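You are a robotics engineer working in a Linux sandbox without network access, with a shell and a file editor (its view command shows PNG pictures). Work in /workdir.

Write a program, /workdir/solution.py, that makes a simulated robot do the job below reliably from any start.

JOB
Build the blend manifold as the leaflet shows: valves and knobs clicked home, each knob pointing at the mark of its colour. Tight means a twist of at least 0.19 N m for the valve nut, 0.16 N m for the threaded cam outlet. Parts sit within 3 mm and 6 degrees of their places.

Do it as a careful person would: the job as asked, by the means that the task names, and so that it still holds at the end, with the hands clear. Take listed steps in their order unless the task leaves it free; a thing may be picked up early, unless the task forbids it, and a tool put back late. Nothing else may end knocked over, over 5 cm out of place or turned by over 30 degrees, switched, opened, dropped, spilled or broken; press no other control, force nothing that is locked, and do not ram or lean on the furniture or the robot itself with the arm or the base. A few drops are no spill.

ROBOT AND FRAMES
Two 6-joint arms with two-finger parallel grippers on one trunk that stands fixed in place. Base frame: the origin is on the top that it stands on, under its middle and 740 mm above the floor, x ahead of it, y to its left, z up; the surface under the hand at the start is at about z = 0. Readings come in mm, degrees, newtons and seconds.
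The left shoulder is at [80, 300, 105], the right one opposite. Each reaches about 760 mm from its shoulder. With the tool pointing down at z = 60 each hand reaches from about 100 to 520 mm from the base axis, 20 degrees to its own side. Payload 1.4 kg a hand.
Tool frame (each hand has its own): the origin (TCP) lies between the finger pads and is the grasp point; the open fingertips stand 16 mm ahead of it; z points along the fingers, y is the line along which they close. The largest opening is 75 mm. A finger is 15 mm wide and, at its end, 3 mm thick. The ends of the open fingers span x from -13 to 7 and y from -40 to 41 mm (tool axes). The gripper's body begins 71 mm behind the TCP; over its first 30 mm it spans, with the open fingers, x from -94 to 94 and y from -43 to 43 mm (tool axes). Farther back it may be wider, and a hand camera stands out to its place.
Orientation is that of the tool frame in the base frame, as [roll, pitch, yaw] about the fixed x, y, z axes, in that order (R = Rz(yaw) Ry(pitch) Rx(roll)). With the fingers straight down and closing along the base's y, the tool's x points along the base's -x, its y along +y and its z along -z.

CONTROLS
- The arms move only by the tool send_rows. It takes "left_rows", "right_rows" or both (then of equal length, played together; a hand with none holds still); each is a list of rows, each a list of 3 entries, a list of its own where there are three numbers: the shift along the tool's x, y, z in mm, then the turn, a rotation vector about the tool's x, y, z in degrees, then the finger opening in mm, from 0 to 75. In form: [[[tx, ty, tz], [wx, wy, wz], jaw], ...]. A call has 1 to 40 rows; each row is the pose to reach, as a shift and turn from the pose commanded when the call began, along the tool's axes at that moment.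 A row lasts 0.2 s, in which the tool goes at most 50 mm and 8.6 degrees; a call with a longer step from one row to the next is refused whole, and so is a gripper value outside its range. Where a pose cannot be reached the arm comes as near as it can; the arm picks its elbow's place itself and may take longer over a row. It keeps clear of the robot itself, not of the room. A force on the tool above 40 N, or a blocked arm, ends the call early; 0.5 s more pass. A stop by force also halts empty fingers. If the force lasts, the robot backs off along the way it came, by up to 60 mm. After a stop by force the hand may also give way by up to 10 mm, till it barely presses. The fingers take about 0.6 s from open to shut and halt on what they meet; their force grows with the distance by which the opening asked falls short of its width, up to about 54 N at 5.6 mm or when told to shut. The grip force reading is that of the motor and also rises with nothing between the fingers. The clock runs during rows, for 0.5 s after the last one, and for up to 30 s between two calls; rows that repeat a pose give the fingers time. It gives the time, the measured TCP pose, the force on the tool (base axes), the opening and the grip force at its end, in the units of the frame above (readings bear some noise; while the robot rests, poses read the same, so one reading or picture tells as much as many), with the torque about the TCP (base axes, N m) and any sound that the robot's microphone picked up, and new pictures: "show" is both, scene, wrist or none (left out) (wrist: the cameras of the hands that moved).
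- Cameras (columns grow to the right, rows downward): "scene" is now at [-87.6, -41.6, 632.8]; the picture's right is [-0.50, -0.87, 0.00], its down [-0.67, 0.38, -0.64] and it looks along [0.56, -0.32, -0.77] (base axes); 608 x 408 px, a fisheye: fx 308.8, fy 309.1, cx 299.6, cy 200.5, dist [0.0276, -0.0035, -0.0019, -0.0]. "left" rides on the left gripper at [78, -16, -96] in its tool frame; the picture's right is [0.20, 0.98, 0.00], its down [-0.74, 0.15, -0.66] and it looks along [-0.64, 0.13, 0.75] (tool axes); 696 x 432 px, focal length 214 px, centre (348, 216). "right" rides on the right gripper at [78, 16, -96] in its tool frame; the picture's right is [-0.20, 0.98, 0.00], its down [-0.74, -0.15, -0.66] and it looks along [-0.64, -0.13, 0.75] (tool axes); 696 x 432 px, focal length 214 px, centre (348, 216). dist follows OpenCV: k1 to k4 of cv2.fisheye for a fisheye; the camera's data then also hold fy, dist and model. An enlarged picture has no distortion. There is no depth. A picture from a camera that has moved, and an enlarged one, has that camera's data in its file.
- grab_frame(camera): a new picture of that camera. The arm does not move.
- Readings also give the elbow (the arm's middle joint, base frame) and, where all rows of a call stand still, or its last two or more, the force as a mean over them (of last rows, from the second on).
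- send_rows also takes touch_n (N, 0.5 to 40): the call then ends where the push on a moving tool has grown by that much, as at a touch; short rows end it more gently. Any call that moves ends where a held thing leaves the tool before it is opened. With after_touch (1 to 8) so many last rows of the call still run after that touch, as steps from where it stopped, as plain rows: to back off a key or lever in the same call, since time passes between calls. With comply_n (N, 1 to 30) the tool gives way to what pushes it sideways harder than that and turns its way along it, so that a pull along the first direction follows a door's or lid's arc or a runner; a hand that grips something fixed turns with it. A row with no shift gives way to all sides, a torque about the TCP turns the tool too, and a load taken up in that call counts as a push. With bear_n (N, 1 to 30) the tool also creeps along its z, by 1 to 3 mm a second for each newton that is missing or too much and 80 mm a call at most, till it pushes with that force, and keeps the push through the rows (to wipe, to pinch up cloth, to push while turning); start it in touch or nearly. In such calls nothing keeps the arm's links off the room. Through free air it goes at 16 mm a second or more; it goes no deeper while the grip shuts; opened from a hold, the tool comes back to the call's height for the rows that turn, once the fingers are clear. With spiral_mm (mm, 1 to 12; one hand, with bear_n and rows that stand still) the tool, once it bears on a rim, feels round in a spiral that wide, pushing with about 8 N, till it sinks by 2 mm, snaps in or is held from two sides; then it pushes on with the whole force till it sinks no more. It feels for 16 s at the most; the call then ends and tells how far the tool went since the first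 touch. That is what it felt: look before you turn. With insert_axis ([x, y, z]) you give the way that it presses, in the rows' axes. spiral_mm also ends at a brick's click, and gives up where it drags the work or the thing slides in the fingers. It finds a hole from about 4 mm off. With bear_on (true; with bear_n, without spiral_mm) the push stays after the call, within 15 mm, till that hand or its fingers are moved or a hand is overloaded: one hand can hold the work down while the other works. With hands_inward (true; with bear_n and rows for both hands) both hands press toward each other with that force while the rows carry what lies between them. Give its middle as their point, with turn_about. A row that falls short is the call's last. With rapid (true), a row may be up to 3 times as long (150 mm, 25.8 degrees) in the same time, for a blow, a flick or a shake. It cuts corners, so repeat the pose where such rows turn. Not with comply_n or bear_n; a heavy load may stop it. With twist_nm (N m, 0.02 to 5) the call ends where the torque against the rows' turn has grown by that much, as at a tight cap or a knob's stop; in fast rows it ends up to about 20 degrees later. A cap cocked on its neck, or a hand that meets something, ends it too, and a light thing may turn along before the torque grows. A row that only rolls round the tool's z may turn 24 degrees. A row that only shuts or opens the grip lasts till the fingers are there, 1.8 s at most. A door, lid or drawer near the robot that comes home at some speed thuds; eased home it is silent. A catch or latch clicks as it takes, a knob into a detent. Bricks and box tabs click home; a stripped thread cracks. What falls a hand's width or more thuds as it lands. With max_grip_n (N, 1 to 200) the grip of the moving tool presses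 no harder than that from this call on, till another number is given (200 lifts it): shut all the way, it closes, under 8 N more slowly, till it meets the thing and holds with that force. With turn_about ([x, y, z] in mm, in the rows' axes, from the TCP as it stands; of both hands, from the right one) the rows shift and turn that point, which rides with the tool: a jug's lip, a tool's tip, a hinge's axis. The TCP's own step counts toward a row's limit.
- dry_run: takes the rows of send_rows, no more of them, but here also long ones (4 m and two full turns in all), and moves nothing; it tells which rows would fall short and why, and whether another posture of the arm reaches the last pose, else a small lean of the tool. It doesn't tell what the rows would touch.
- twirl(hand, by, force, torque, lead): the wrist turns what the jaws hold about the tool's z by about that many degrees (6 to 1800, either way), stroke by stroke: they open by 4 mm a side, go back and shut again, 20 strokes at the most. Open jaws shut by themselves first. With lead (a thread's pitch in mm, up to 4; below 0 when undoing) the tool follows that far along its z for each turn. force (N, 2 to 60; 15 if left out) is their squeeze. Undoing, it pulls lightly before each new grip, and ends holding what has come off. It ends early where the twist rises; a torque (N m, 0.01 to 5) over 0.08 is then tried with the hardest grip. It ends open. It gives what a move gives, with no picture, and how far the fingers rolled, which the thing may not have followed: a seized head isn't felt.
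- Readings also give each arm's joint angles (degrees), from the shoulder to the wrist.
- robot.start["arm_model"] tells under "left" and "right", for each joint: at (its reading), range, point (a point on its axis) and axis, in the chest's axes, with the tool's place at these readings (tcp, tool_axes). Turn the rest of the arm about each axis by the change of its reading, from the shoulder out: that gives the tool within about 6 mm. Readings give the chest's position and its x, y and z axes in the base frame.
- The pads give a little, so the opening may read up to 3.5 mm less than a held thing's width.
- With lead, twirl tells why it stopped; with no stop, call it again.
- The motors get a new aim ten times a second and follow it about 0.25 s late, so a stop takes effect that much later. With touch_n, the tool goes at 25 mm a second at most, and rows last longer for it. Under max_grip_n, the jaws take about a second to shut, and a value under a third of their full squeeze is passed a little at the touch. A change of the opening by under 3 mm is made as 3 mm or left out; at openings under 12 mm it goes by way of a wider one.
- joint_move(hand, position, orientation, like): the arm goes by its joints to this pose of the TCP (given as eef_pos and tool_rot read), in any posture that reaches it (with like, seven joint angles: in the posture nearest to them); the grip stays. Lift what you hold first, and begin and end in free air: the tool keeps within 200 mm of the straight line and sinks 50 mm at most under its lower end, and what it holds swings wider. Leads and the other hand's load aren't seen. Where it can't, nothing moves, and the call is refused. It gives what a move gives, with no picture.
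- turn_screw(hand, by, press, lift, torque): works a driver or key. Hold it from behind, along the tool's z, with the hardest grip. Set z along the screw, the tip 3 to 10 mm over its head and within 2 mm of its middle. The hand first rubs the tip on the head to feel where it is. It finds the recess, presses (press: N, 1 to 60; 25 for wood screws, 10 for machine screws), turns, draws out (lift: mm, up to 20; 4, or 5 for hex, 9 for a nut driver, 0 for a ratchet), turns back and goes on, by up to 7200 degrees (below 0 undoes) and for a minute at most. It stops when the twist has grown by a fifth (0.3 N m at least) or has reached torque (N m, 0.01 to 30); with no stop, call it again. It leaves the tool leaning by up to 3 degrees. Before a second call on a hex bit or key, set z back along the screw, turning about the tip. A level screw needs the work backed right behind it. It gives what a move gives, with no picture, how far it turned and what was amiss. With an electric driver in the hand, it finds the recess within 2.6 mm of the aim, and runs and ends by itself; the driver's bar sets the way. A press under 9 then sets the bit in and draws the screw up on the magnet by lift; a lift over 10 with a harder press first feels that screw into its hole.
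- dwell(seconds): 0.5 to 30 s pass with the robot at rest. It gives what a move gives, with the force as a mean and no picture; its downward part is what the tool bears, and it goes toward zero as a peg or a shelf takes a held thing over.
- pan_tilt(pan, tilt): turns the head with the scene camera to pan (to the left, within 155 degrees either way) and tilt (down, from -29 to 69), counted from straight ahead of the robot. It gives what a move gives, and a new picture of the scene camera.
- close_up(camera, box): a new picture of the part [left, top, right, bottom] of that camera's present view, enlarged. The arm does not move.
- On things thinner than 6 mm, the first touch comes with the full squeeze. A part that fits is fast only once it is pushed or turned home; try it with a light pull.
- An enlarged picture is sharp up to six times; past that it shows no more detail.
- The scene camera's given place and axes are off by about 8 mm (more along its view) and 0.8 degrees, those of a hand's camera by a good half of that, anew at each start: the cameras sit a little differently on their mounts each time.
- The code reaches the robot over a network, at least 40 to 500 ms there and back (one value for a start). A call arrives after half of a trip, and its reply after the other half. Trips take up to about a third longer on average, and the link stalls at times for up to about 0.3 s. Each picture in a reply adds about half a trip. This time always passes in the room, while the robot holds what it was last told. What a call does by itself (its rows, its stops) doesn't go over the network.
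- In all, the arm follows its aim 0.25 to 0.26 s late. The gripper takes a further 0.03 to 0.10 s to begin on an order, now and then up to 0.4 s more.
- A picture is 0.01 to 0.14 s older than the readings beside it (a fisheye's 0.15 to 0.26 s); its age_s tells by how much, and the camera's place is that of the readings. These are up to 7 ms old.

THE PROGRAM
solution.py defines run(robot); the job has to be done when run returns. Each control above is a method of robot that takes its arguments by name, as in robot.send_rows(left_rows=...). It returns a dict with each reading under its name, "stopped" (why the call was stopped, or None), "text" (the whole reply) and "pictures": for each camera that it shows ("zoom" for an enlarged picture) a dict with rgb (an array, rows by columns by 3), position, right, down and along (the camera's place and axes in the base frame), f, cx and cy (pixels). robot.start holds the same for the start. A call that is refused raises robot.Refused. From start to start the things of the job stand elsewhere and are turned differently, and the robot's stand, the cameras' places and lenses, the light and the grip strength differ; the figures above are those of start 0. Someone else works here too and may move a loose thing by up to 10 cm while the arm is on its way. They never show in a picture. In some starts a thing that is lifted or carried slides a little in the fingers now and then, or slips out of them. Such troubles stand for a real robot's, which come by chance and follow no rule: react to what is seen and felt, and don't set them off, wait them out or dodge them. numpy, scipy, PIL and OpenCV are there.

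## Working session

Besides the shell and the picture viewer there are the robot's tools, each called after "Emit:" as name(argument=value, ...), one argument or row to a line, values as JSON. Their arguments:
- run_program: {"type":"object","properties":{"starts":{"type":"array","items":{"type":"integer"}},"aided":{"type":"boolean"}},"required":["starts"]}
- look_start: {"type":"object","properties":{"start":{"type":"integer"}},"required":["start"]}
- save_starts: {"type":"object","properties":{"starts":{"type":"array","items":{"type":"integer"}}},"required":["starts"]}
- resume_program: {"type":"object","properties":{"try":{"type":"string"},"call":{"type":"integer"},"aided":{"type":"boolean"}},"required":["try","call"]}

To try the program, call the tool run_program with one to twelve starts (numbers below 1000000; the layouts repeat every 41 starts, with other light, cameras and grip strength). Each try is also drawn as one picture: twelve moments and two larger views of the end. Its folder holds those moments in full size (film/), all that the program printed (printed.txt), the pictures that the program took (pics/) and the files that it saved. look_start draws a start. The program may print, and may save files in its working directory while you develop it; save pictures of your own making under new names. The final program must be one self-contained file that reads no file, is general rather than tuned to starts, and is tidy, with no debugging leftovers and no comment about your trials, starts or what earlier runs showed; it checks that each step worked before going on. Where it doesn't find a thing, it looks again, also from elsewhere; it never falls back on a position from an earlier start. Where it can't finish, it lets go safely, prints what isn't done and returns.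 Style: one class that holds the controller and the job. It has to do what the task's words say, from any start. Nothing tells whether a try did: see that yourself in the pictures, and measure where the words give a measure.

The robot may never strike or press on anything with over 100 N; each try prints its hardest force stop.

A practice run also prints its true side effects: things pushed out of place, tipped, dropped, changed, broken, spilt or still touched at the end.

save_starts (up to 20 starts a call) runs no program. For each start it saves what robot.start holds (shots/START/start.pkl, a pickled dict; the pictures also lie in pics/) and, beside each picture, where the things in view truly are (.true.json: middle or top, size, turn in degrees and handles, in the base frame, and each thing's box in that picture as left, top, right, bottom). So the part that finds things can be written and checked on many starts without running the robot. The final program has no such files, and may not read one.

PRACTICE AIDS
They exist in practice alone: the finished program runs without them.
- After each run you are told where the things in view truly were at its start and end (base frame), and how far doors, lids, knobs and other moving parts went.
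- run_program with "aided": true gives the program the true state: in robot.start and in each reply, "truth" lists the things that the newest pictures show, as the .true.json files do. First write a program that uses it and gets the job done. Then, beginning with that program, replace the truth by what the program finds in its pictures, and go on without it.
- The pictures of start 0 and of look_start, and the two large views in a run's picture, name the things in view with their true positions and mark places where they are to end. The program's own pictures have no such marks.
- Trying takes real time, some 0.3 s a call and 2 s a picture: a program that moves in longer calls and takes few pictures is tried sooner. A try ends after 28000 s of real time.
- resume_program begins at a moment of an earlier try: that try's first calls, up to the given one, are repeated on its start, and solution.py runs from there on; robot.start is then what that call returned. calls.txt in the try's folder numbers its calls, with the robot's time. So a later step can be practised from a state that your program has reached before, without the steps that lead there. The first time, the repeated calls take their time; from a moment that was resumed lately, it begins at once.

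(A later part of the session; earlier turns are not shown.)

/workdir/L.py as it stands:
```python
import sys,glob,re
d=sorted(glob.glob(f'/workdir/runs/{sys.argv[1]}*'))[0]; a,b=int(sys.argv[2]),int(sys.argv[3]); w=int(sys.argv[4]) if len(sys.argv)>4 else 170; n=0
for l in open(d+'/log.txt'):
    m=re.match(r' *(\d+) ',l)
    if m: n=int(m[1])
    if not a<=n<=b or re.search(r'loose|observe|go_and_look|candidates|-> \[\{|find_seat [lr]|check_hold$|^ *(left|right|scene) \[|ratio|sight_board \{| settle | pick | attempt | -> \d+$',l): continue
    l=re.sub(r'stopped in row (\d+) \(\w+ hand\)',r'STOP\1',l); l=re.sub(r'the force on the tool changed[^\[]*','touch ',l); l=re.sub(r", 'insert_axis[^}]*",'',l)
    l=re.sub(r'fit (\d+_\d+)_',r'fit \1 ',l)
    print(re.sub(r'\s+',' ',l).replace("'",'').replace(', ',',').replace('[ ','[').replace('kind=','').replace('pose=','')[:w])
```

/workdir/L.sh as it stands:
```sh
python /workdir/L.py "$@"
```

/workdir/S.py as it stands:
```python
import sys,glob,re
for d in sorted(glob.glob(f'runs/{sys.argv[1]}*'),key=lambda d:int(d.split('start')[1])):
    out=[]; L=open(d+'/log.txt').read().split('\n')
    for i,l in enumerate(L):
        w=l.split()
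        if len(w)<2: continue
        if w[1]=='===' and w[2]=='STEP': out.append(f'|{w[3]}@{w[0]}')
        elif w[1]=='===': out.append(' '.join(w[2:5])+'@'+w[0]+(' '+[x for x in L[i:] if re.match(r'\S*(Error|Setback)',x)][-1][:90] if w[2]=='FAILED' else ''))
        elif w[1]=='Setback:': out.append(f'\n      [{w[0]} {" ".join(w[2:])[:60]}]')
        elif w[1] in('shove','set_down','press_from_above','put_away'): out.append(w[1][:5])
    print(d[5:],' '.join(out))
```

Emit:
run_program(
  starts=[30,112,36,118,72,73,74,76,78,79,80,81],
)

```text
start 30: the program ran to its end; ended at 1643 s after 1011 calls; force stops 0; side effects: none; picture: runs/079_start30/film.png
truly, at the start (base frame, mm): check ball middle [386.0, 53.0, 17.0], turned -147.0 degrees; check ball middle [500.0, -116.0, 8.0], turned 115.0 degrees; metering valve middle [296.0, 112.0, 16.0], turned 131.0 degrees; valve nut middle [468.0, -281.0, 9.0], turned -90.0 degrees; blue knob middle [291.0, -650.0, 10.0], turned -167.0 degrees; metering valve middle [243.0, 45.0, 12.0], turned -135.0 degrees; valve nut middle [436.0, -711.0, 9.0], turned 125.0 degrees; metering valve middle [248.0, -60.0, 12.0], turned 117.0 degrees; valve nut middle [466.0, -364.0, 9.0], turned -88.0 degrees; threaded cam outlet middle [407.0, 199.0, 14.0], turned 146.0 degrees; leaflet middle [608.0, -312.0, 133.0], turned -89.0 degrees; manifold parts board middle [353.0, 30.0, 9.0], turned -86.0 degrees
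truly, at the end (base frame, mm): metering valve middle [350.0, -292.0, 70.0], turned -109.0 degrees; valve nut middle [350.0, -217.0, 60.0], turned -145.0 degrees; blue knob middle [346.0, -142.0, 90.0], turned -90.0 degrees; metering valve middle [350.0, -142.0, 70.0], turned -55.0 degrees; valve nut middle [350.0, -292.0, 60.0], turned -169.0 degrees; yellow knob middle [346.0, -217.0, 90.0], turned -91.0 degrees; metering valve middle [350.0, -217.0, 70.0], turned 173.0 degrees; valve nut middle [350.0, -142.0, 60.0], turned 20.0 degrees; green knob middle [346.0, -292.0, 90.0], turned -91.0 degrees; threaded cam outlet middle [350.0, -365.0, 59.0], turned 143.0 degrees

start 112: the program ran to its end; ended at 1433 s after 808 calls; force stops 0; side effects: none; picture: runs/079_start112/film.png
truly, at the start (base frame, mm): check ball middle [386.0, 53.0, 17.0], turned -147.0 degrees; check ball middle [500.0, -116.0, 8.0], turned 115.0 degrees; metering valve middle [296.0, 112.0, 16.0], turned 131.0 degrees; valve nut middle [468.0, -281.0, 9.0], turned -90.0 degrees; blue knob middle [291.0, -650.0, 10.0], turned -167.0 degrees; metering valve middle [243.0, 45.0, 12.0], turned -135.0 degrees; valve nut middle [436.0, -711.0, 9.0], turned 125.0 degrees; metering valve middle [248.0, -60.0, 12.0], turned 117.0 degrees; valve nut middle [466.0, -364.0, 9.0], turned -88.0 degrees; threaded cam outlet middle [407.0, 199.0, 14.0], turned 146.0 degrees; leaflet middle [608.0, -312.0, 133.0], turned -89.0 degrees; manifold parts board middle [353.0, 30.0, 9.0], turned -86.0 degrees
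truly, at the end (base frame, mm): metering valve middle [350.0, -292.0, 70.0], turned -7.0 degrees; valve nut middle [350.0, -217.0, 60.0], turned -142.0 degrees; blue knob middle [346.0, -142.0, 90.0], turned -91.0 degrees; metering valve middle [350.0, -217.0, 70.0], turned 158.0 degrees; valve nut middle [350.0, -292.0, 60.0], turned -134.0 degrees; yellow knob middle [345.0, -217.0, 90.0], turned -90.0 degrees; metering valve middle [350.0, -142.0, 70.0], turned 157.0 degrees; valve nut middle [350.0, -142.0, 60.0], turned 56.0 degrees; green knob middle [346.0, -292.0, 90.0], turned -91.0 degrees; threaded cam outlet middle [350.0, -365.0, 59.0], turned 137.0 degrees

start 36: the program ran to its end; ended at 2274 s after 1087 calls; force stops 0; side effects: none; picture: runs/079_start36/film.png
truly, at the start (base frame, mm): metering valve middle [137.0, 236.0, 14.0], turned -30.0 degrees; valve nut middle [344.0, -199.0, 9.0], turned -122.0 degrees; blue knob middle [131.0, -538.0, 10.0], turned -72.0 degrees; metering valve middle [92.0, 143.0, 12.0], turned 47.0 degrees; valve nut middle [327.0, -367.0, 9.0], turned 1.0 degrees; metering valve middle [211.0, 25.0, 24.0], turned 115.0 degrees; valve nut middle [27.0, -601.0, 9.0], turned 99.0 degrees; green knob middle [224.0, -485.0, 10.0], turned -12.0 degrees; threaded cam outlet middle [433.0, 137.0, 14.0], turned -32.0 degrees; leaflet middle [491.0, -151.0, 133.0], turned -90.0 degrees; manifold parts board middle [180.0, 145.0, 9.0], turned -90.0 degrees
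truly, at the end (base frame, mm): valve nut middle [200.0, -117.0, 60.0], turned 35.0 degrees; blue knob middle [195.0, -42.0, 90.0], turned -90.0 degrees; valve nut middle [200.0, -42.0, 60.0], turned 172.0 degrees; yellow knob middle [195.0, -117.0, 90.0], turned -90.0 degrees; valve nut middle [200.0, -192.0, 60.0], turned -77.0 degrees; green knob middle [196.0, -192.0, 90.0], turned -91.0 degrees; threaded cam outlet middle [200.0, -265.0, 59.0], turned 5.0 degrees

start 118: the program ran to its end; ended at 1836 s after 1026 calls; force stops 0; side effects: none; picture: runs/079_start118/film.png
truly, at the start (base frame, mm): check ball middle [247.0, 213.0, 8.0], turned -135.0 degrees; check ball middle [157.0, 40.0, 8.0], turned 169.0 degrees; check ball middle [111.0, 64.0, 8.0], turned -123.0 degrees; metering valve middle [137.0, 236.0, 14.0], turned -30.0 degrees; valve nut middle [344.0, -199.0, 9.0], turned -122.0 degrees; blue knob middle [131.0, -538.0, 10.0], turned -72.0 degrees; metering valve middle [92.0, 143.0, 12.0], turned 47.0 degrees; valve nut middle [327.0, -367.0, 9.0], turned 1.0 degrees; metering valve middle [211.0, 25.0, 24.0], turned 115.0 degrees; valve nut middle [27.0, -601.0, 9.0], turned 99.0 degrees; green knob middle [224.0, -485.0, 10.0], turned -12.0 degrees; threaded cam outlet middle [433.0, 137.0, 14.0], turned -32.0 degrees; leaflet middle [491.0, -151.0, 133.0], turned -90.0 degrees; manifold parts board middle [180.0, 145.0, 9.0], turned -90.0 degrees
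truly, at the end (base frame, mm): valve nut middle [200.0, -117.0, 60.0], turned 48.0 degrees; blue knob middle [195.0, -42.0, 90.0], turned -90.0 degrees; valve nut middle [200.0, -42.0, 60.0], turned 142.0 degrees; yellow knob middle [195.0, -117.0, 90.0], turned -90.0 degrees; valve nut middle [200.0, -192.0, 60.0], turned -63.0 degrees; green knob middle [195.0, -192.0, 90.0], turned -90.0 degrees; threaded cam outlet middle [200.0, -265.0, 59.0], turned 4.0 degrees

start 72: the program ran to its end; ended at 1490 s after 800 calls; force stops 0; side effects: none; picture: runs/079_start72/film.png
truly, at the start (base frame, mm): check ball middle [291.0, 146.0, 8.0], turned -99.0 degrees; check ball middle [409.0, 37.0, 8.0], turned 80.0 degrees; check ball middle [254.0, 52.0, 8.0], turned -33.0 degrees; metering valve middle [391.0, 165.0, 14.0], turned -41.0 degrees; valve nut middle [148.0, -289.0, 9.0], turned -85.0 degrees; blue knob middle [321.0, -614.0, 10.0], turned -105.0 degrees; metering valve middle [460.0, 79.0, 14.0], turned 110.0 degrees; valve nut middle [247.0, -159.0, 9.0], turned -166.0 degrees; yellow knob middle [425.0, -472.0, 10.0], turned -134.0 degrees; metering valve middle [512.0, -1.0, 12.0], turned -161.0 degrees; valve nut middle [461.0, -594.0, 9.0], turned 9.0 degrees; green knob middle [249.0, -535.0, 10.0], turned -174.0 degrees; threaded cam outlet middle [451.0, -194.0, 14.0], turned -164.0 degrees; leaflet middle [636.0, -281.0, 133.0], turned -97.0 degrees; manifold parts board middle [330.0, 45.0, 9.0], turned -90.0 degrees
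truly, at the end (base frame, mm): metering valve middle [350.0, -142.0, 70.0], turned -106.0 degrees; valve nut middle [350.0, -292.0, 60.0], turned -170.0 degrees; blue knob middle [345.0, -142.0, 90.0], turned -90.0 degrees; metering valve middle [350.0, -217.0, 70.0], turned 90.0 degrees; valve nut middle [350.0, -142.0, 60.0], turned -37.0 degrees; yellow knob middle [345.0, -217.0, 90.0], turned -90.0 degrees; metering valve middle [350.0, -292.0, 70.0], turned -134.0 degrees; valve nut middle [350.0, -217.0, 60.0], turned 102.0 degrees; green knob middle [345.0, -292.0, 90.0], turned -90.0 degrees; threaded cam outlet middle [350.0, -365.0, 59.0], turned 150.0 degrees

start 73: the program ran to its end; ended at 1605 s after 899 calls; force stops 0; side effects: none; picture: runs/079_start73/film.png
truly, at the start (base frame, mm): check ball middle [232.0, 165.0, 8.0], turned -155.0 degrees; check ball middle [271.0, 283.0, 8.0], turned 131.0 degrees; check ball middle [426.0, 69.0, 8.0], turned 49.0 degrees; metering valve middle [441.0, 185.0, 14.0], turned -158.0 degrees; valve nut middle [263.0, -512.0, 9.0], turned -9.0 degrees; blue knob middle [401.0, -586.0, 10.0], turned 24.0 degrees; metering valve middle [509.0, 143.0, 14.0], turned -153.0 degrees; valve nut middle [505.0, -302.0, 9.0], turned -48.0 degrees; yellow knob middle [424.0, -318.0, 10.0], turned -20.0 degrees; metering valve middle [357.0, 106.0, 25.0], turned -144.0 degrees; valve nut middle [143.0, -213.0, 9.0], turned -63.0 degrees; green knob middle [421.0, -470.0, 10.0], turned 64.0 degrees; threaded cam outlet middle [463.0, -56.0, 14.0], turned -154.0 degrees; manifold parts board middle [345.0, 126.0, 9.0], turned -90.0 degrees; leaflet middle [650.0, -162.0, 133.0], turned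 -91.0 degrees
truly, at the end (base frame, mm): metering valve middle [350.0, -192.0, 70.0], turned 117.0 degrees; valve nut middle [350.0, -42.0, 60.0], turned 133.0 degrees; blue knob middle [345.0, -42.0, 90.0], turned -90.0 degrees; metering valve middle [350.0, -117.0, 70.0], turned 129.0 degrees; valve nut middle [350.0, -117.0, 60.0], turned 76.0 degrees; yellow knob middle [345.0, -117.0, 90.0], turned -90.0 degrees; metering valve middle [350.0, -42.0, 70.0], turned 161.0 degrees; valve nut middle [350.0, -192.0, 60.0], turned -146.0 degrees; green knob middle [345.0, -192.0, 90.0], turned -90.0 degrees; threaded cam outlet middle [350.0, -265.0, 59.0], turned 137.0 degrees

start 74: the program ran to its end; ended at 1822 s after 865 calls; force stops 0; side effects: none; picture: runs/079_start74/film.png
truly, at the start (base frame, mm): check ball middle [427.0, 126.0, 8.0], turned 23.0 degrees; check ball middle [241.0, -256.0, 8.0], turned 0.0 degrees; check ball middle [417.0, 86.0, 8.0], turned 22.0 degrees; metering valve middle [241.0, 92.0, 14.0], turned 141.0 degrees; valve nut middle [490.0, -303.0, 9.0], turned -11.0 degrees; blue knob middle [220.0, -720.0, 10.0], turned -156.0 degrees; metering valve middle [315.0, 14.0, 23.0], turned -130.0 degrees; valve nut middle [233.0, -397.0, 9.0], turned 112.0 degrees; yellow knob middle [357.0, -462.0, 10.0], turned -82.0 degrees; metering valve middle [374.0, -57.0, 12.0], turned 115.0 degrees; valve nut middle [290.0, -521.0, 9.0], turned -120.0 degrees; green knob middle [383.0, -630.0, 10.0], turned 70.0 degrees; threaded cam outlet middle [271.0, 211.0, 14.0], turned 85.0 degrees; manifold parts board middle [311.0, 55.0, 9.0], turned -100.0 degrees; leaflet middle [646.0, -274.0, 133.0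], turned -87.0 degrees
truly, at the end (base frame, mm): metering valve middle [350.0, -292.0, 70.0], turned -126.0 degrees; valve nut middle [350.0, -217.0, 60.0], turned 85.0 degrees; blue knob middle [345.0, -142.0, 90.0], turned -90.0 degrees; metering valve middle [350.0, -142.0, 70.0], turned 6.0 degrees; valve nut middle [350.0, -142.0, 60.0], turned -75.0 degrees; yellow knob middle [345.0, -217.0, 90.0], turned -90.0 degrees; metering valve middle [350.0, -217.0, 70.0], turned 124.0 degrees; valve nut middle [350.0, -292.0, 60.0], turned 20.0 degrees; green knob middle [345.0, -292.0, 90.0], turned -90.0 degrees; threaded cam outlet middle [350.0, -365.0, 59.0], turned 139.0 degrees

start 76: the program ran to its end; ended at 1767 s after 1009 calls; force stops 0; side effects: none; picture: runs/079_start76/film.png
truly, at the start (base frame, mm): check ball middle [493.0, 49.0, 8.0], turned 160.0 degrees; check ball middle [457.0, 108.0, 8.0], turned -10.0 degrees; metering valve middle [391.0, 161.0, 14.0], turned -71.0 degrees; valve nut middle [465.0, -518.0, 9.0], turned 18.0 degrees; blue knob middle [284.0, -386.0, 10.0], turned -80.0 degrees; metering valve middle [244.0, 121.0, 23.0], turned -133.0 degrees; valve nut middle [205.0, -275.0, 9.0], turned 123.0 degrees; yellow knob middle [206.0, -347.0, 10.0], turned 112.0 degrees; metering valve middle [436.0, 0.0, 14.0], turned 26.0 degrees; valve nut middle [337.0, -555.0, 9.0], turned 27.0 degrees; threaded cam outlet middle [236.0, -49.0, 14.0], turned 176.0 degrees; manifold parts board middle [309.0, 178.0, 9.0], turned -119.0 degrees; leaflet middle [640.0, -142.0, 133.0], turned -85.0 degrees
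truly, at the end (base frame, mm): metering valve middle [350.0, -42.0, 70.0], turned -64.0 degrees; valve nut middle [350.0, -117.0, 60.0], turned 172.0 degrees; blue knob middle [345.0, -42.0, 90.0], turned -90.0 degrees; metering valve middle [350.0, -117.0, 70.0], turned 150.0 degrees; valve nut middle [350.0, -192.0, 60.0], turned 102.0 degrees; yellow knob middle [345.0, -117.0, 90.0], turned -90.0 degrees; metering valve middle [350.0, -192.0, 70.0], turned 153.0 degrees; valve nut middle [350.0, -42.0, 60.0], turned 165.0 degrees; green knob middle [346.0, -192.0, 90.0], turned -90.0 degrees; threaded cam outlet middle [350.0, -265.0, 59.0], turned 150.0 degrees

start 78: the program ran to its end; ended at 1633 s after 944 calls; force stops 0; side effects: none; picture: runs/079_start78/film.png
truly, at the start (base frame, mm): check ball middle [470.0, -92.0, 8.0], turned -158.0 degrees; check ball middle [452.0, -144.0, 8.0], turned -10.0 degrees; check ball middle [481.0, -45.0, 8.0], turned 149.0 degrees; metering valve middle [501.0, 181.0, 14.0], turned -112.0 degrees; valve nut middle [207.0, -159.0, 9.0], turned -1.0 degrees; metering valve middle [409.0, 142.0, 14.0], turned 78.0 degrees; valve nut middle [548.0, -376.0, 9.0], turned 116.0 degrees; yellow knob middle [471.0, -386.0, 10.0], turned -168.0 degrees; metering valve middle [351.0, 61.0, 11.0], turned -61.0 degrees; valve nut middle [318.0, -395.0, 9.0], turned 63.0 degrees; green knob middle [365.0, -486.0, 10.0], turned 45.0 degrees; threaded cam outlet middle [264.0, -32.0, 14.0], turned -57.0 degrees; manifold parts board middle [265.0, 156.0, 9.0], turned -82.0 degrees; leaflet middle [640.0, -106.0, 133.0], turned -89.0 degrees
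truly, at the end (base frame, mm): metering valve middle [350.0, -192.0, 70.0], turned 150.0 degrees; valve nut middle [350.0, -42.0, 60.0], turned 78.0 degrees; blue knob middle [345.0, -42.0, 90.0], turned -90.0 degrees; metering valve middle [350.0, -42.0, 70.0], turned -98.0 degrees; valve nut middle [350.0, -192.0, 60.0], turned 153.0 degrees; yellow knob middle [345.0, -117.0, 90.0], turned -90.0 degrees; metering valve middle [350.0, -117.0, 70.0], turned -108.0 degrees; valve nut middle [350.0, -117.0, 60.0], turned -167.0 degrees; green knob middle [345.0, -192.0, 90.0], turned -90.0 degrees; threaded cam outlet middle [350.0, -265.0, 59.0], turned 156.0 degrees

start 79: the program ran to its end; ended at 1672 s after 849 calls; force stops 0; side effects: none; picture: runs/079_start79/film.png
truly, at the start (base frame, mm): check ball middle [481.0, 65.0, 8.0], turned 96.0 degrees; metering valve middle [175.0, 126.0, 14.0], turned -179.0 degrees; valve nut middle [144.0, -480.0, 9.0], turned -154.0 degrees; blue knob middle [481.0, -478.0, 10.0], turned -165.0 degrees; metering valve middle [365.0, 120.0, 32.0], turned 104.0 degrees; valve nut middle [327.0, -633.0, 9.0], turned -167.0 degrees; metering valve middle [229.0, -25.0, 14.0], turned -54.0 degrees; valve nut middle [186.0, -287.0, 9.0], turned 179.0 degrees; green knob middle [329.0, -499.0, 10.0], turned 98.0 degrees; threaded cam outlet middle [405.0, -134.0, 14.0], turned 23.0 degrees; leaflet middle [604.0, -208.0, 133.0], turned -87.0 degrees; manifold parts board middle [338.0, 113.0, 9.0], turned -76.0 degrees
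truly, at the end (base frame, mm): metering valve middle [300.0, -167.0, 70.0], turned 145.0 degrees; valve nut middle [300.0, -92.0, 60.0], turned 65.0 degrees; blue knob middle [295.0, -92.0, 90.0], turned -90.0 degrees; metering valve middle [300.0, -92.0, 70.0], turned 149.0 degrees; valve nut middle [300.0, -167.0, 60.0], turned -30.0 degrees; yellow knob middle [295.0, -167.0, 90.0], turned -90.0 degrees; metering valve middle [300.0, -242.0, 70.0], turned 134.0 degrees; valve nut middle [300.0, -242.0, 60.0], turned -9.0 degrees; green knob middle [295.0, -242.0, 90.0], turned -90.0 degrees; threaded cam outlet middle [300.0, -315.0, 59.0], turned 139.0 degrees

start 80: the program ran to its end; ended at 1553 s after 794 calls; force stops 0; side effects: none; picture: runs/079_start80/film.png
truly, at the start (base frame, mm): check ball middle [446.0, 13.0, 8.0], turned 62.0 degrees; check ball middle [435.0, -162.0, 8.0], turned -94.0 degrees; metering valve middle [399.0, 296.0, 12.0], turned 167.0 degrees; valve nut middle [110.0, -161.0, 9.0], turned -4.0 degrees; blue knob middle [310.0, -564.0, 10.0], turned -7.0 degrees; metering valve middle [202.0, 62.0, 14.0], turned 97.0 degrees; valve nut middle [423.0, -235.0, 9.0], turned 26.0 degrees; yellow knob middle [165.0, -477.0, 10.0], turned 175.0 degrees; metering valve middle [310.0, -14.0, 11.0], turned 103.0 degrees; valve nut middle [349.0, -421.0, 9.0], turned 69.0 degrees; green knob middle [490.0, -426.0, 10.0], turned 144.0 degrees; threaded cam outlet middle [186.0, -115.0, 14.0], turned 72.0 degrees; manifold parts board middle [378.0, 131.0, 9.0], turned -108.0 degrees; leaflet middle [600.0, -145.0, 133.0], turned -94.0 degrees
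truly, at the end (base frame, mm): metering valve middle [300.0, -92.0, 70.0], turned -110.0 degrees; valve nut middle [300.0, -92.0, 60.0], turned 139.0 degrees; blue knob middle [296.0, -92.0, 90.0], turned -91.0 degrees; metering valve middle [300.0, -167.0, 70.0], turned 116.0 degrees; valve nut middle [300.0, -242.0, 60.0], turned 154.0 degrees; yellow knob middle [295.0, -167.0, 90.0], turned -90.0 degrees; metering valve middle [300.0, -242.0, 70.0], turned 156.0 degrees; valve nut middle [300.0, -167.0, 60.0], turned -164.0 degrees; green knob middle [295.0, -242.0, 90.0], turned -90.0 degrees; threaded cam outlet middle [300.0, -315.0, 59.0], turned 139.0 degrees

start 81: the program ran to its end; ended at 1998 s after 1024 calls; force stops 0; side effects: none; picture: runs/079_start81/film.png
truly, at the start (base frame, mm): metering valve middle [419.0, 173.0, 14.0], turned 65.0 degrees; valve nut middle [211.0, -210.0, 9.0], turned -55.0 degrees; blue knob middle [133.0, -595.0, 10.0], turned -147.0 degrees; metering valve middle [372.0, 95.0, 14.0], turned 58.0 degrees; valve nut middle [78.0, -459.0, 9.0], turned -168.0 degrees; yellow knob middle [146.0, -445.0, 10.0], turned 50.0 degrees; metering valve middle [436.0, 34.0, 12.0], turned -81.0 degrees; valve nut middle [457.0, -379.0, 9.0], turned 50.0 degrees; green knob middle [289.0, -586.0, 10.0], turned -179.0 degrees; threaded cam outlet middle [427.0, -160.0, 14.0], turned -45.0 degrees; manifold parts board middle [280.0, 95.0, 9.0], turned -90.0 degrees; leaflet middle [602.0, -112.0, 133.0], turned -88.0 degrees
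truly, at the end (base frame, mm): metering valve middle [300.0, -242.0, 70.0], turned 146.0 degrees; valve nut middle [300.0, -167.0, 60.0], turned -9.0 degrees; blue knob middle [296.0, -92.0, 90.0], turned -90.0 degrees; metering valve middle [300.0, -92.0, 70.0], turned -87.0 degrees; valve nut middle [300.0, -242.0, 60.0], turned -115.0 degrees; yellow knob middle [296.0, -167.0, 90.0], turned -91.0 degrees; metering valve middle [300.0, -167.0, 70.0], turned 147.0 degrees; valve nut middle [300.0, -92.0, 60.0], turned -159.0 degrees; green knob middle [295.0, -242.0, 90.0], turned -90.0 degrees; threaded cam outlet middle [300.0, -315.0, 59.0], turned 139.0 degrees
```

```bash
cd /workdir; python S.py 079 2>&1 | sed 's/set_d/s/g' | cut -c1-170; grep -c VALUEERROR runs/079*/log.txt | grep -v ":0"; grep AT_PLATE runs/079*/log.txt | sed 's/runs.079_//; s/ \+/ /g' | cut -c1-120 | head -30
```

```text
079_start30 |0@93 |1@116 |2@161 |3@205 s |4@261 s s |5@330 s |6@380 |7@479 |8@575 |9@789 |10@821 |11@849 |12@877 s DONE real 1507@1009
079_start36 |0@92 |1@116 |2@138 |3@169 s s |4@240 s |5@288 s s 
      [341 the valve slipped in the fingers.] s s |6@433 |7@527 |8@623 |9@758 |10@785 
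      [796 the yellow slipped in the fingers.] |11@847 |12@873 s DONE real 1801@1085
079_start72 |0@92 |1@116 |2@138 |3@171 s |4@222 s |5@282 s |6@334 |7@429 |8@521 |9@617 |10@646 |11@677 |12@705 DONE real 1357@798
079_start73 |0@91 |1@113 |2@144 |3@182 s |4@232 s |5@291 s |6@345 |7@443 |8@540 |9@627 s |10@679 |11@706 s |12@752 s DONE real 1456@897
079_start74 |0@94 |1@119 |2@142 |3@163 s s |4@234 s |5@303 s |6@349 |7@441 |8@536 |9@632 |10@661 |11@693 s |12@738 s DONE real 1550@863
079_start76 |0@93 |1@116 |2@141 |3@167 s |4@221 s |5@265 s s |6@341 |7@442 |8@536 |9@630 |10@655 |11@707 |12@738 s 
      [762 the outlet is no longer where it was.] s DONE real 1542@1007
079_start78 |0@94 |1@119 |2@143 |3@164 s |4@216 s |5@265 s 
      [275 there is no room to hold the valve that way.] put_a s s 
      [318 there is no clear way.] put_a s |6@360 |7@455 
      [465 the nut slipped in the fingers.] |8@636 |9@734 |10@767 |11@796 s |12@844 DONE real 1483@942
079_start79 |0@93 |1@120 |2@146 |3@168 |4@203 s |5@249 s |6@301 |7@392 |8@527 |9@620 |10@648 |11@673 
      [683 the green slipped in the fingers.] s |12@750 DONE real 1404@847
079_start80 |0@94 |1@118 |2@141 |3@164 s |4@215 s |5@269 s |6@323 |7@414 |8@504 |9@595 |10@627 |11@653 |12@681 s DONE real 1356@792
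079_start81 |0@95 |1@121 |2@143 |3@164 s 
      [200 the valve slipped in the fingers.] 
      [233 the valve slipped in the fingers.] s |4@296 s s |5@372 s 
      [387 the valve slipped in the fingers.] s |6@468 |7@561 |8@656 
      [685 the fingers met something on the way to the nut.] |9@801 |10@828 
      [862 the yellow does not sit right.] |11@867 |12@896 s DONE real 1673@1022
079_start112 |0@93 |1@116 |2@138 |3@178 s |4@223 s |5@273 s |6@317 |7@408 |8@500 |9@601 |10@627 |11@656 |12@683 s DONE real 1314@806
079_start118 |0@93 |1@127 |2@150 |3@182 s |4@235 s |5@283 s |6@334 |7@429 |8@524 |9@695 |10@722 
      [727 the yellow is no longer where it was.] |11@781 |12@806 s DONE real 1576@1024
start118/log.txt: 93 AT_PLATE 0093_41_valve at_plate scene [213.7 20.7 21.3] t111 h104
start118/log.txt: 185 AT_PLATE 0185_72_valve at_plate right [212.4 23.2 18.5] t88 h115
start36/log.txt: 92 AT_PLATE 0092_41_valve at_plate scene [213.4 21.4 21. ] t111 h103
start36/log.txt: 172 AT_PLATE 0172_70_valve at_plate right [213. 20.8 25.2] t91 h114
start80/log.txt: 279 AT_PLATE 0279_107_valve at_plate left [309.9 -17.9 11.1] t110 h180
```

```bash
cd /workdir; f(){ sh L.sh $1 $2 $3 150 | grep -vE "sight_board|^ *[0-9]+ \. " | cut -c1-140; echo ----; }; f 079_start78 265 325 | head -50; f 079_start81 675 690|head -14; f 079_start81 845 867 | head -24
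```

```text
 265 fit 0265_99 other examine s0.99 n 116 [0.1 37.1 70.3] t1 h178 d [0.1 -0.4 0.3] [-0.7 -0.2 -2.1] 
 265 fit 0265_100 other examine s0.06 n 7 [-0.1 37.1 77.2] t1 h-179 d [-0.1 -0.4 -4.3] [-1. 0.2 0.8] 
 265 -> {valve [347. -121.8 70.3] t1 h178} 
 265 === STEP 5 (valve,-37.5) t 477.4 real 406 
 265 bring valve -37.50 None 
 265 plan {valve [498.1 177.4 14. ] t90 h-111} -37.50 
 265 -> {hand=right hold=[-3.5 -0. 15.2] t140 h-0 stage=[140. -60. 22.5] t0 h0 cost=9.65} 
 265 inspect {valve [498.1 177.4 14. ] t90 h-111} right 
 268 fit 0268_102 valve match_part s0.86 n 125 [501.3 175.3 14.2] t89 h-113 d [0.2 -0.1 0.2] [7.6 -0.7 -2.8] 
 268 fit 0268_103 valve match_part s0.86 n 126 [501.5 175.6 13.4] t90 h-113 d [-0.1 -0.7 1.9] [7.9 -19.9 -0.4] 
 268 fit 0268_104 valve match_part s0.85 n 122 [501.1 174.8 15.9] t86 h-113 d [-0.9 0.5 -0.1] [-7.7 14.1 -1.6] 
 268 -> {valve [501.5 175.6 13.4] t90 h-113} 
 268 plan {valve [501.5 175.6 13.4] t90 h-113} -37.50 
 268 -> {hand=right hold=[-3.5 -0. 15.2] t140 h-0 stage=[140. -60. 22.5] t0 h0 cost=9.67} 
 269 last_look {valve [501.5 175.6 13.4] t90 h-113} right [{blue [165. -416. 9.6] t0 h-58} {nut [313.8 -396.2 9.1] t0 h0} {green [356.9 -483
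 270 fit 0270_105 valve last_look s0.92 n 91 [501.5 174.6 16. ] t90 h-113 d [-0.7 -1.8 1.6] [-0.1 0. -0. ] 
 270 fit 0270_106 valve last_look s0.92 n 91 [501.5 174.5 16. ] t90 h-113 d [-0. -1. 2.6] [-0.1 0. -0. ] 
 270 -> [-0. -1. 2.6] 
 275 fit 0275_107 valve check_hold s0.59 n 37 [-8.5 0.1 -14. ] t7 h180 d [-0.5 0.1 1. ] [-0.8 7.1 -0. ] 
 275 set_down [140. -60. 22.5] t0 h0 
 275 SETBACK there is no room to hold the valve that way 
 275 Setback: there is no room to hold the valve that way. 
 275 recover 
 276 put_away 
 276 set_down [120. 100. 16.] t72 h180 
 278 fit 0278_108 valve check_hold s0.84 n 59 [-12.5 0.2 -12.2] t7 h180 d [-2.3 0.1 0.6] [-0.1 -6.6 -0.1] 
 283 let_go right 35.40 
 285 -> {valve [120. 100. 16.] t72 h180} 
 287 examine valve -37.50 
 289 fit 0289_109 man find_seat s0.95 n 138 [346.6 -159.9 -0.1] t0 h-0 d [-0. -0.9 -0.1] [-0. 0.3 0. ] 
 290 bring valve -37.50 None 
 290 survey 
 307 plan {valve [124.6 103.5 16.3] t70 h174} -37.50 
 307 -> {hand=right hold=[-3.5 -0. 15.2] t140 h-0 stage=[140. -60. 22.5] t0 h0 cost=8.53} 
 307 inspect {valve [124.6 103.5 16.3] t70 h174} right 
 311 fit 0311_111 valve match_part s0.96 n 129 [121.4 104.7 16.4] t71 h174 d [-0.8 -0.5 2.4] [-9. -18.9 2.1] 
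 311 fit 0311_112 valve match_part s0.57 n 69 [122.3 105.7 11.6] t121 h162 d [-0.7 -0. 0.1] [2.4 11.1 1.2] 
 311 fit 0311_113 valve match_part s0.97 n 131 [121.2 104.6 16.9] t71 h174 d [-0.3 -0.3 0.9] [5.6 -1.4 -0.9] 
 311 -> {valve [121.2 104.6 16.9] t71 h174} 
 311 plan {valve [121.2 104.6 16.9] t71 h174} -37.50 
 311 -> {hand=right hold=[-3.5 -0. 15.2] t140 h-0 stage=[110. -110. 22.5] t0 h0 cost=8.39} 
 312 last_look {valve [121.2 104.6 16.9] t71 h174} right [{outlet [263.2 -35.5 13.9] t95 h-148} {nut [205.5 -161.8 9.6] t0 h0} {blue [165.3 
 313 fit 0313_114 valve last_look s0.90 n 89 [121. 104.4 18.2] t71 h173 d [-0.2 -0.2 1.2] [0.7 0.5 -0.2] 
 313 fit 0313_115 valve last_look s0.90 n 89 [121. 104.4 18.2] t71 h173 d [-0.2 -0.2 1.2] [0.7 0.5 -0.2] 
 313 -> [-0.2 -0.2 1.2] 
 318 fit 0318_116 valve check_hold s0.84 n 54 [-7.9 0.3 -14.7] t2 h180 d [-0.3 0.3 -0.2] [-1. 1.4 -0. ] 
 318 set_down [110. -110. 22.5] t0 h0 
 318 SETBACK there is no clear way 
 318 Setback: there is no clear way. 
 318 recover 
 678 plan {nut [78.2 -457.2 8.5] t0 h0} -37.50 
 678 -> {hand=right hold=[-0.2 0. 11.9] t170 h-0 stage=None cost=1.70} 
 678 inspect {nut [78.2 -457.2 8.5] t0 h0} right 
 681 fit 0681_196 nut match_part s0.76 n 114 [79.1 -454.8 9.8] t0 h-0 d [0.1 -0.1 0.8] [0.3 0.1 -0.1] 
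 681 fit 0681_197 outlet match_part s0.22 n 38 [83.5 -455.7 14.1] t99 h-177 d [2. -0.6 0.1] [-3.2 2.8 -0.1] 
 681 fit 0681_198 outlet match_part s0.28 n 32 [86.9 -456.9 24.9] t0 h2 d [1.3 1.8 -0.1] [0. -0. 1.5] 
 681 -> {nut [79.1 -454.8 9.8] t0 h0} 
 681 plan {nut [79.1 -454.8 9.8] t0 h0} -37.50 
 681 -> {hand=right hold=[-0.2 0. 11.9] t170 h-0 stage=None cost=1.70} 
 682 last_look {nut [79.1 -454.8 9.8] t0 h0} right [{green [290.4 -584.7 9.7] t0 h92} {outlet [427. -155.6 13.6] t89 h-136} {blue [138.2 -59
 683 fit 0683_199 nut last_look s0.81 n 122 [79.7 -456.4 11.4] t0 h-0 d [0.8 -0.4 1.6] [-0.3 -0.1 -0.2] 
 683 fit 0683_200 nut last_look s0.82 n 123 [79.7 -456.4 11.4] t0 h-0 d [0.6 -1.6 1.6] [-0.3 -0.1 -0.2] 
 683 -> [0.6 -1.6 1.6] 
 685 SETBACK the fingers met something on the way to the nut 
 850 press right {} 
 857 -> True 
 857 -> True 
 857 let_go right 50.00 
 859 examine yellow 37.50 
 861 fit 0861_239 man find_seat s0.74 n 106 [299.1 -199.9 0.3] t0 h0 d [0. 0.8 0.3] [0.3 0. -0.2] 
 862 SETBACK the yellow does not sit right 
 862 Setback: the yellow does not sit right. 
 862 recover 
 864 examine yellow 37.50 
 866 fit 0866_240 man find_seat s0.92 n 169 [299.3 -200.7 0.1] t0 h0 d [0.2 0. 0.1] [0.2 0.1 -0.1] 
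 867 fit 0867_241 yellow examine s0.98 n 119 [0.2 37.4 89.9] t0 h180 d [0.2 -0.1 -0.1] [-0.3 0.2 -0.3] 
 867 fit 0867_242 yellow examine s0.98 n 120 [0.2 37.3 89.9] t0 h180 d [0.2 -0.2 -6.1] [-0.4 0.2 -10.3] 
 867 -> {yellow [298.9 -163.4 89.9] t0 h-180} 
 867 === STEP 11 (green,-37.5) t 1702.8 real 1472 
 867 bring green -37.50 None 
 867 plan {green [291.5 -584.8 8.5] t0 h92} -37.50 
 867 -> {hand=right hold=[0.2 0. 12. ] t170 h-180 stage=None cost=0.58} 
 867 inspect {green [291.5 -584.8 8.5] t0 h92} right 
----
```

```bash
cd /workdir; diff bak12/blend_075.py blend.py | grep -E "^>" | cut -c1-125
```

```text
> STEM_MIDDLE = 16.5
> MAST = [lathe("black", (36, 46), (36, 100)),
>         piece("black", np.vstack([circle(25, 100, (-15, 0)), circle(25, 480, (-135, 0))]))]
> FEET = [lathe("black", (54, 0), (54, 46))] + [block("black", (22, 98), (y - 101, y + 101), (0, 5)) for y in (-300, 300)]
> def depth_in_plate(manifold, points):
>     """How deep each point lies in the manifold's plate; below zero outside it."""
>     x, y, z = carried(inverse(manifold), points).T
>     return np.min([56 - abs(x), y + 168, 178 - y, PLATE_TOP - z], axis=0)
> 
> 
> def valve_at_plate(view, hidden, manifold):
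>     """A valve on or against the manifold's plate, or None. It is told from the plate by its stem and its edges."""
>     near = silhouette(view, MANIFOLD.solids[:1], manifold, 25) & ~silhouette(view, BLOCK_FACE, manifold, 0)
>     _, stem, area = largest_blob(view, (view.maps["brass"] > 0.55) & near & ~hidden, 18)
>     if area < 25:
>         return None
>     poses = np.vstack([resting_poses("valve", (0, 0, level + height), tilt)
>                        for tilt, height in RESTS["valve"] for level in (0, PLATE_TOP)])
>     stems = carried(poses, STEM_MIDDLE * UP)
>     poses = shifted(poses, on_plane(view, project(view, stem), stems[:, 2:]) - stems)
>     fits = [fit_edges(view, hidden, PARTS["valve"], pose, (4, 4, 3, 8, 8, 12)) for pose in poses]
>     best = max(fits, key=lambda fit: fit.support * min(fit.hits / 60, 1)
>                - 0.04 * depth_in_plate(manifold, carried(fit.pose, PART_POINTS["valve"])).max(initial=1))
>     return Record(kind="valve", pose=at_rest("valve", best.pose), seen=1) if best.support > 0.5 else None
> 
> 
>         things = [solid.points for solid in MAST + FEET]
>         view.arms = silhouette(view, MAST, np.eye(4), 14) | silhouette(view, FEET, np.eye(4), 5)
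>         if "valve" in self.kinds_left():
>             self.loose += filter(None, [self.valve_at_plate(view)])
> 
>     def valve_at_plate(self, view):
>         return valve_at_plate(view, self.covered(view, self.seated + self.loose, 4), self.manifold)
>         places += [(x, y * side, 0) for side in (-1, 1) for x, y in ((120, 430), (190, 330), (60, 90))]
>         is_over_plate = depth_in_plate(self.manifold, part.pose[:3, 3] * (1, 1, 0)) > -4
>         return part.kind == "ball" and is_over_plate and part.pose[2, 3] < BLOCK_TOP
>         if part.kind == "valve" and (found is None or found.seen < 0.8):
>             found = self.valve_at_plate(view) or found
>             blocked = self.covered(view, others)
>             hidden = blocked | self.manifold_sides(view) & (part.pose[2, 3] < BLOCK_TOP)
>             hidden |= silhouette(view, LEAFLET.solids, self.leaflet, 4)
>             fits = [fit_edges(view, mask, model, pose, (2.5, 2.5, 2.5, wobble, wobble, 2))
>                     for mask, pose in ((hidden, shifted(part.pose, shift)), (blocked, part.pose))]
>             found = max((fit for fit in fits if fit.support > 0.4), key=lambda fit: fit.hits, default=None)
```

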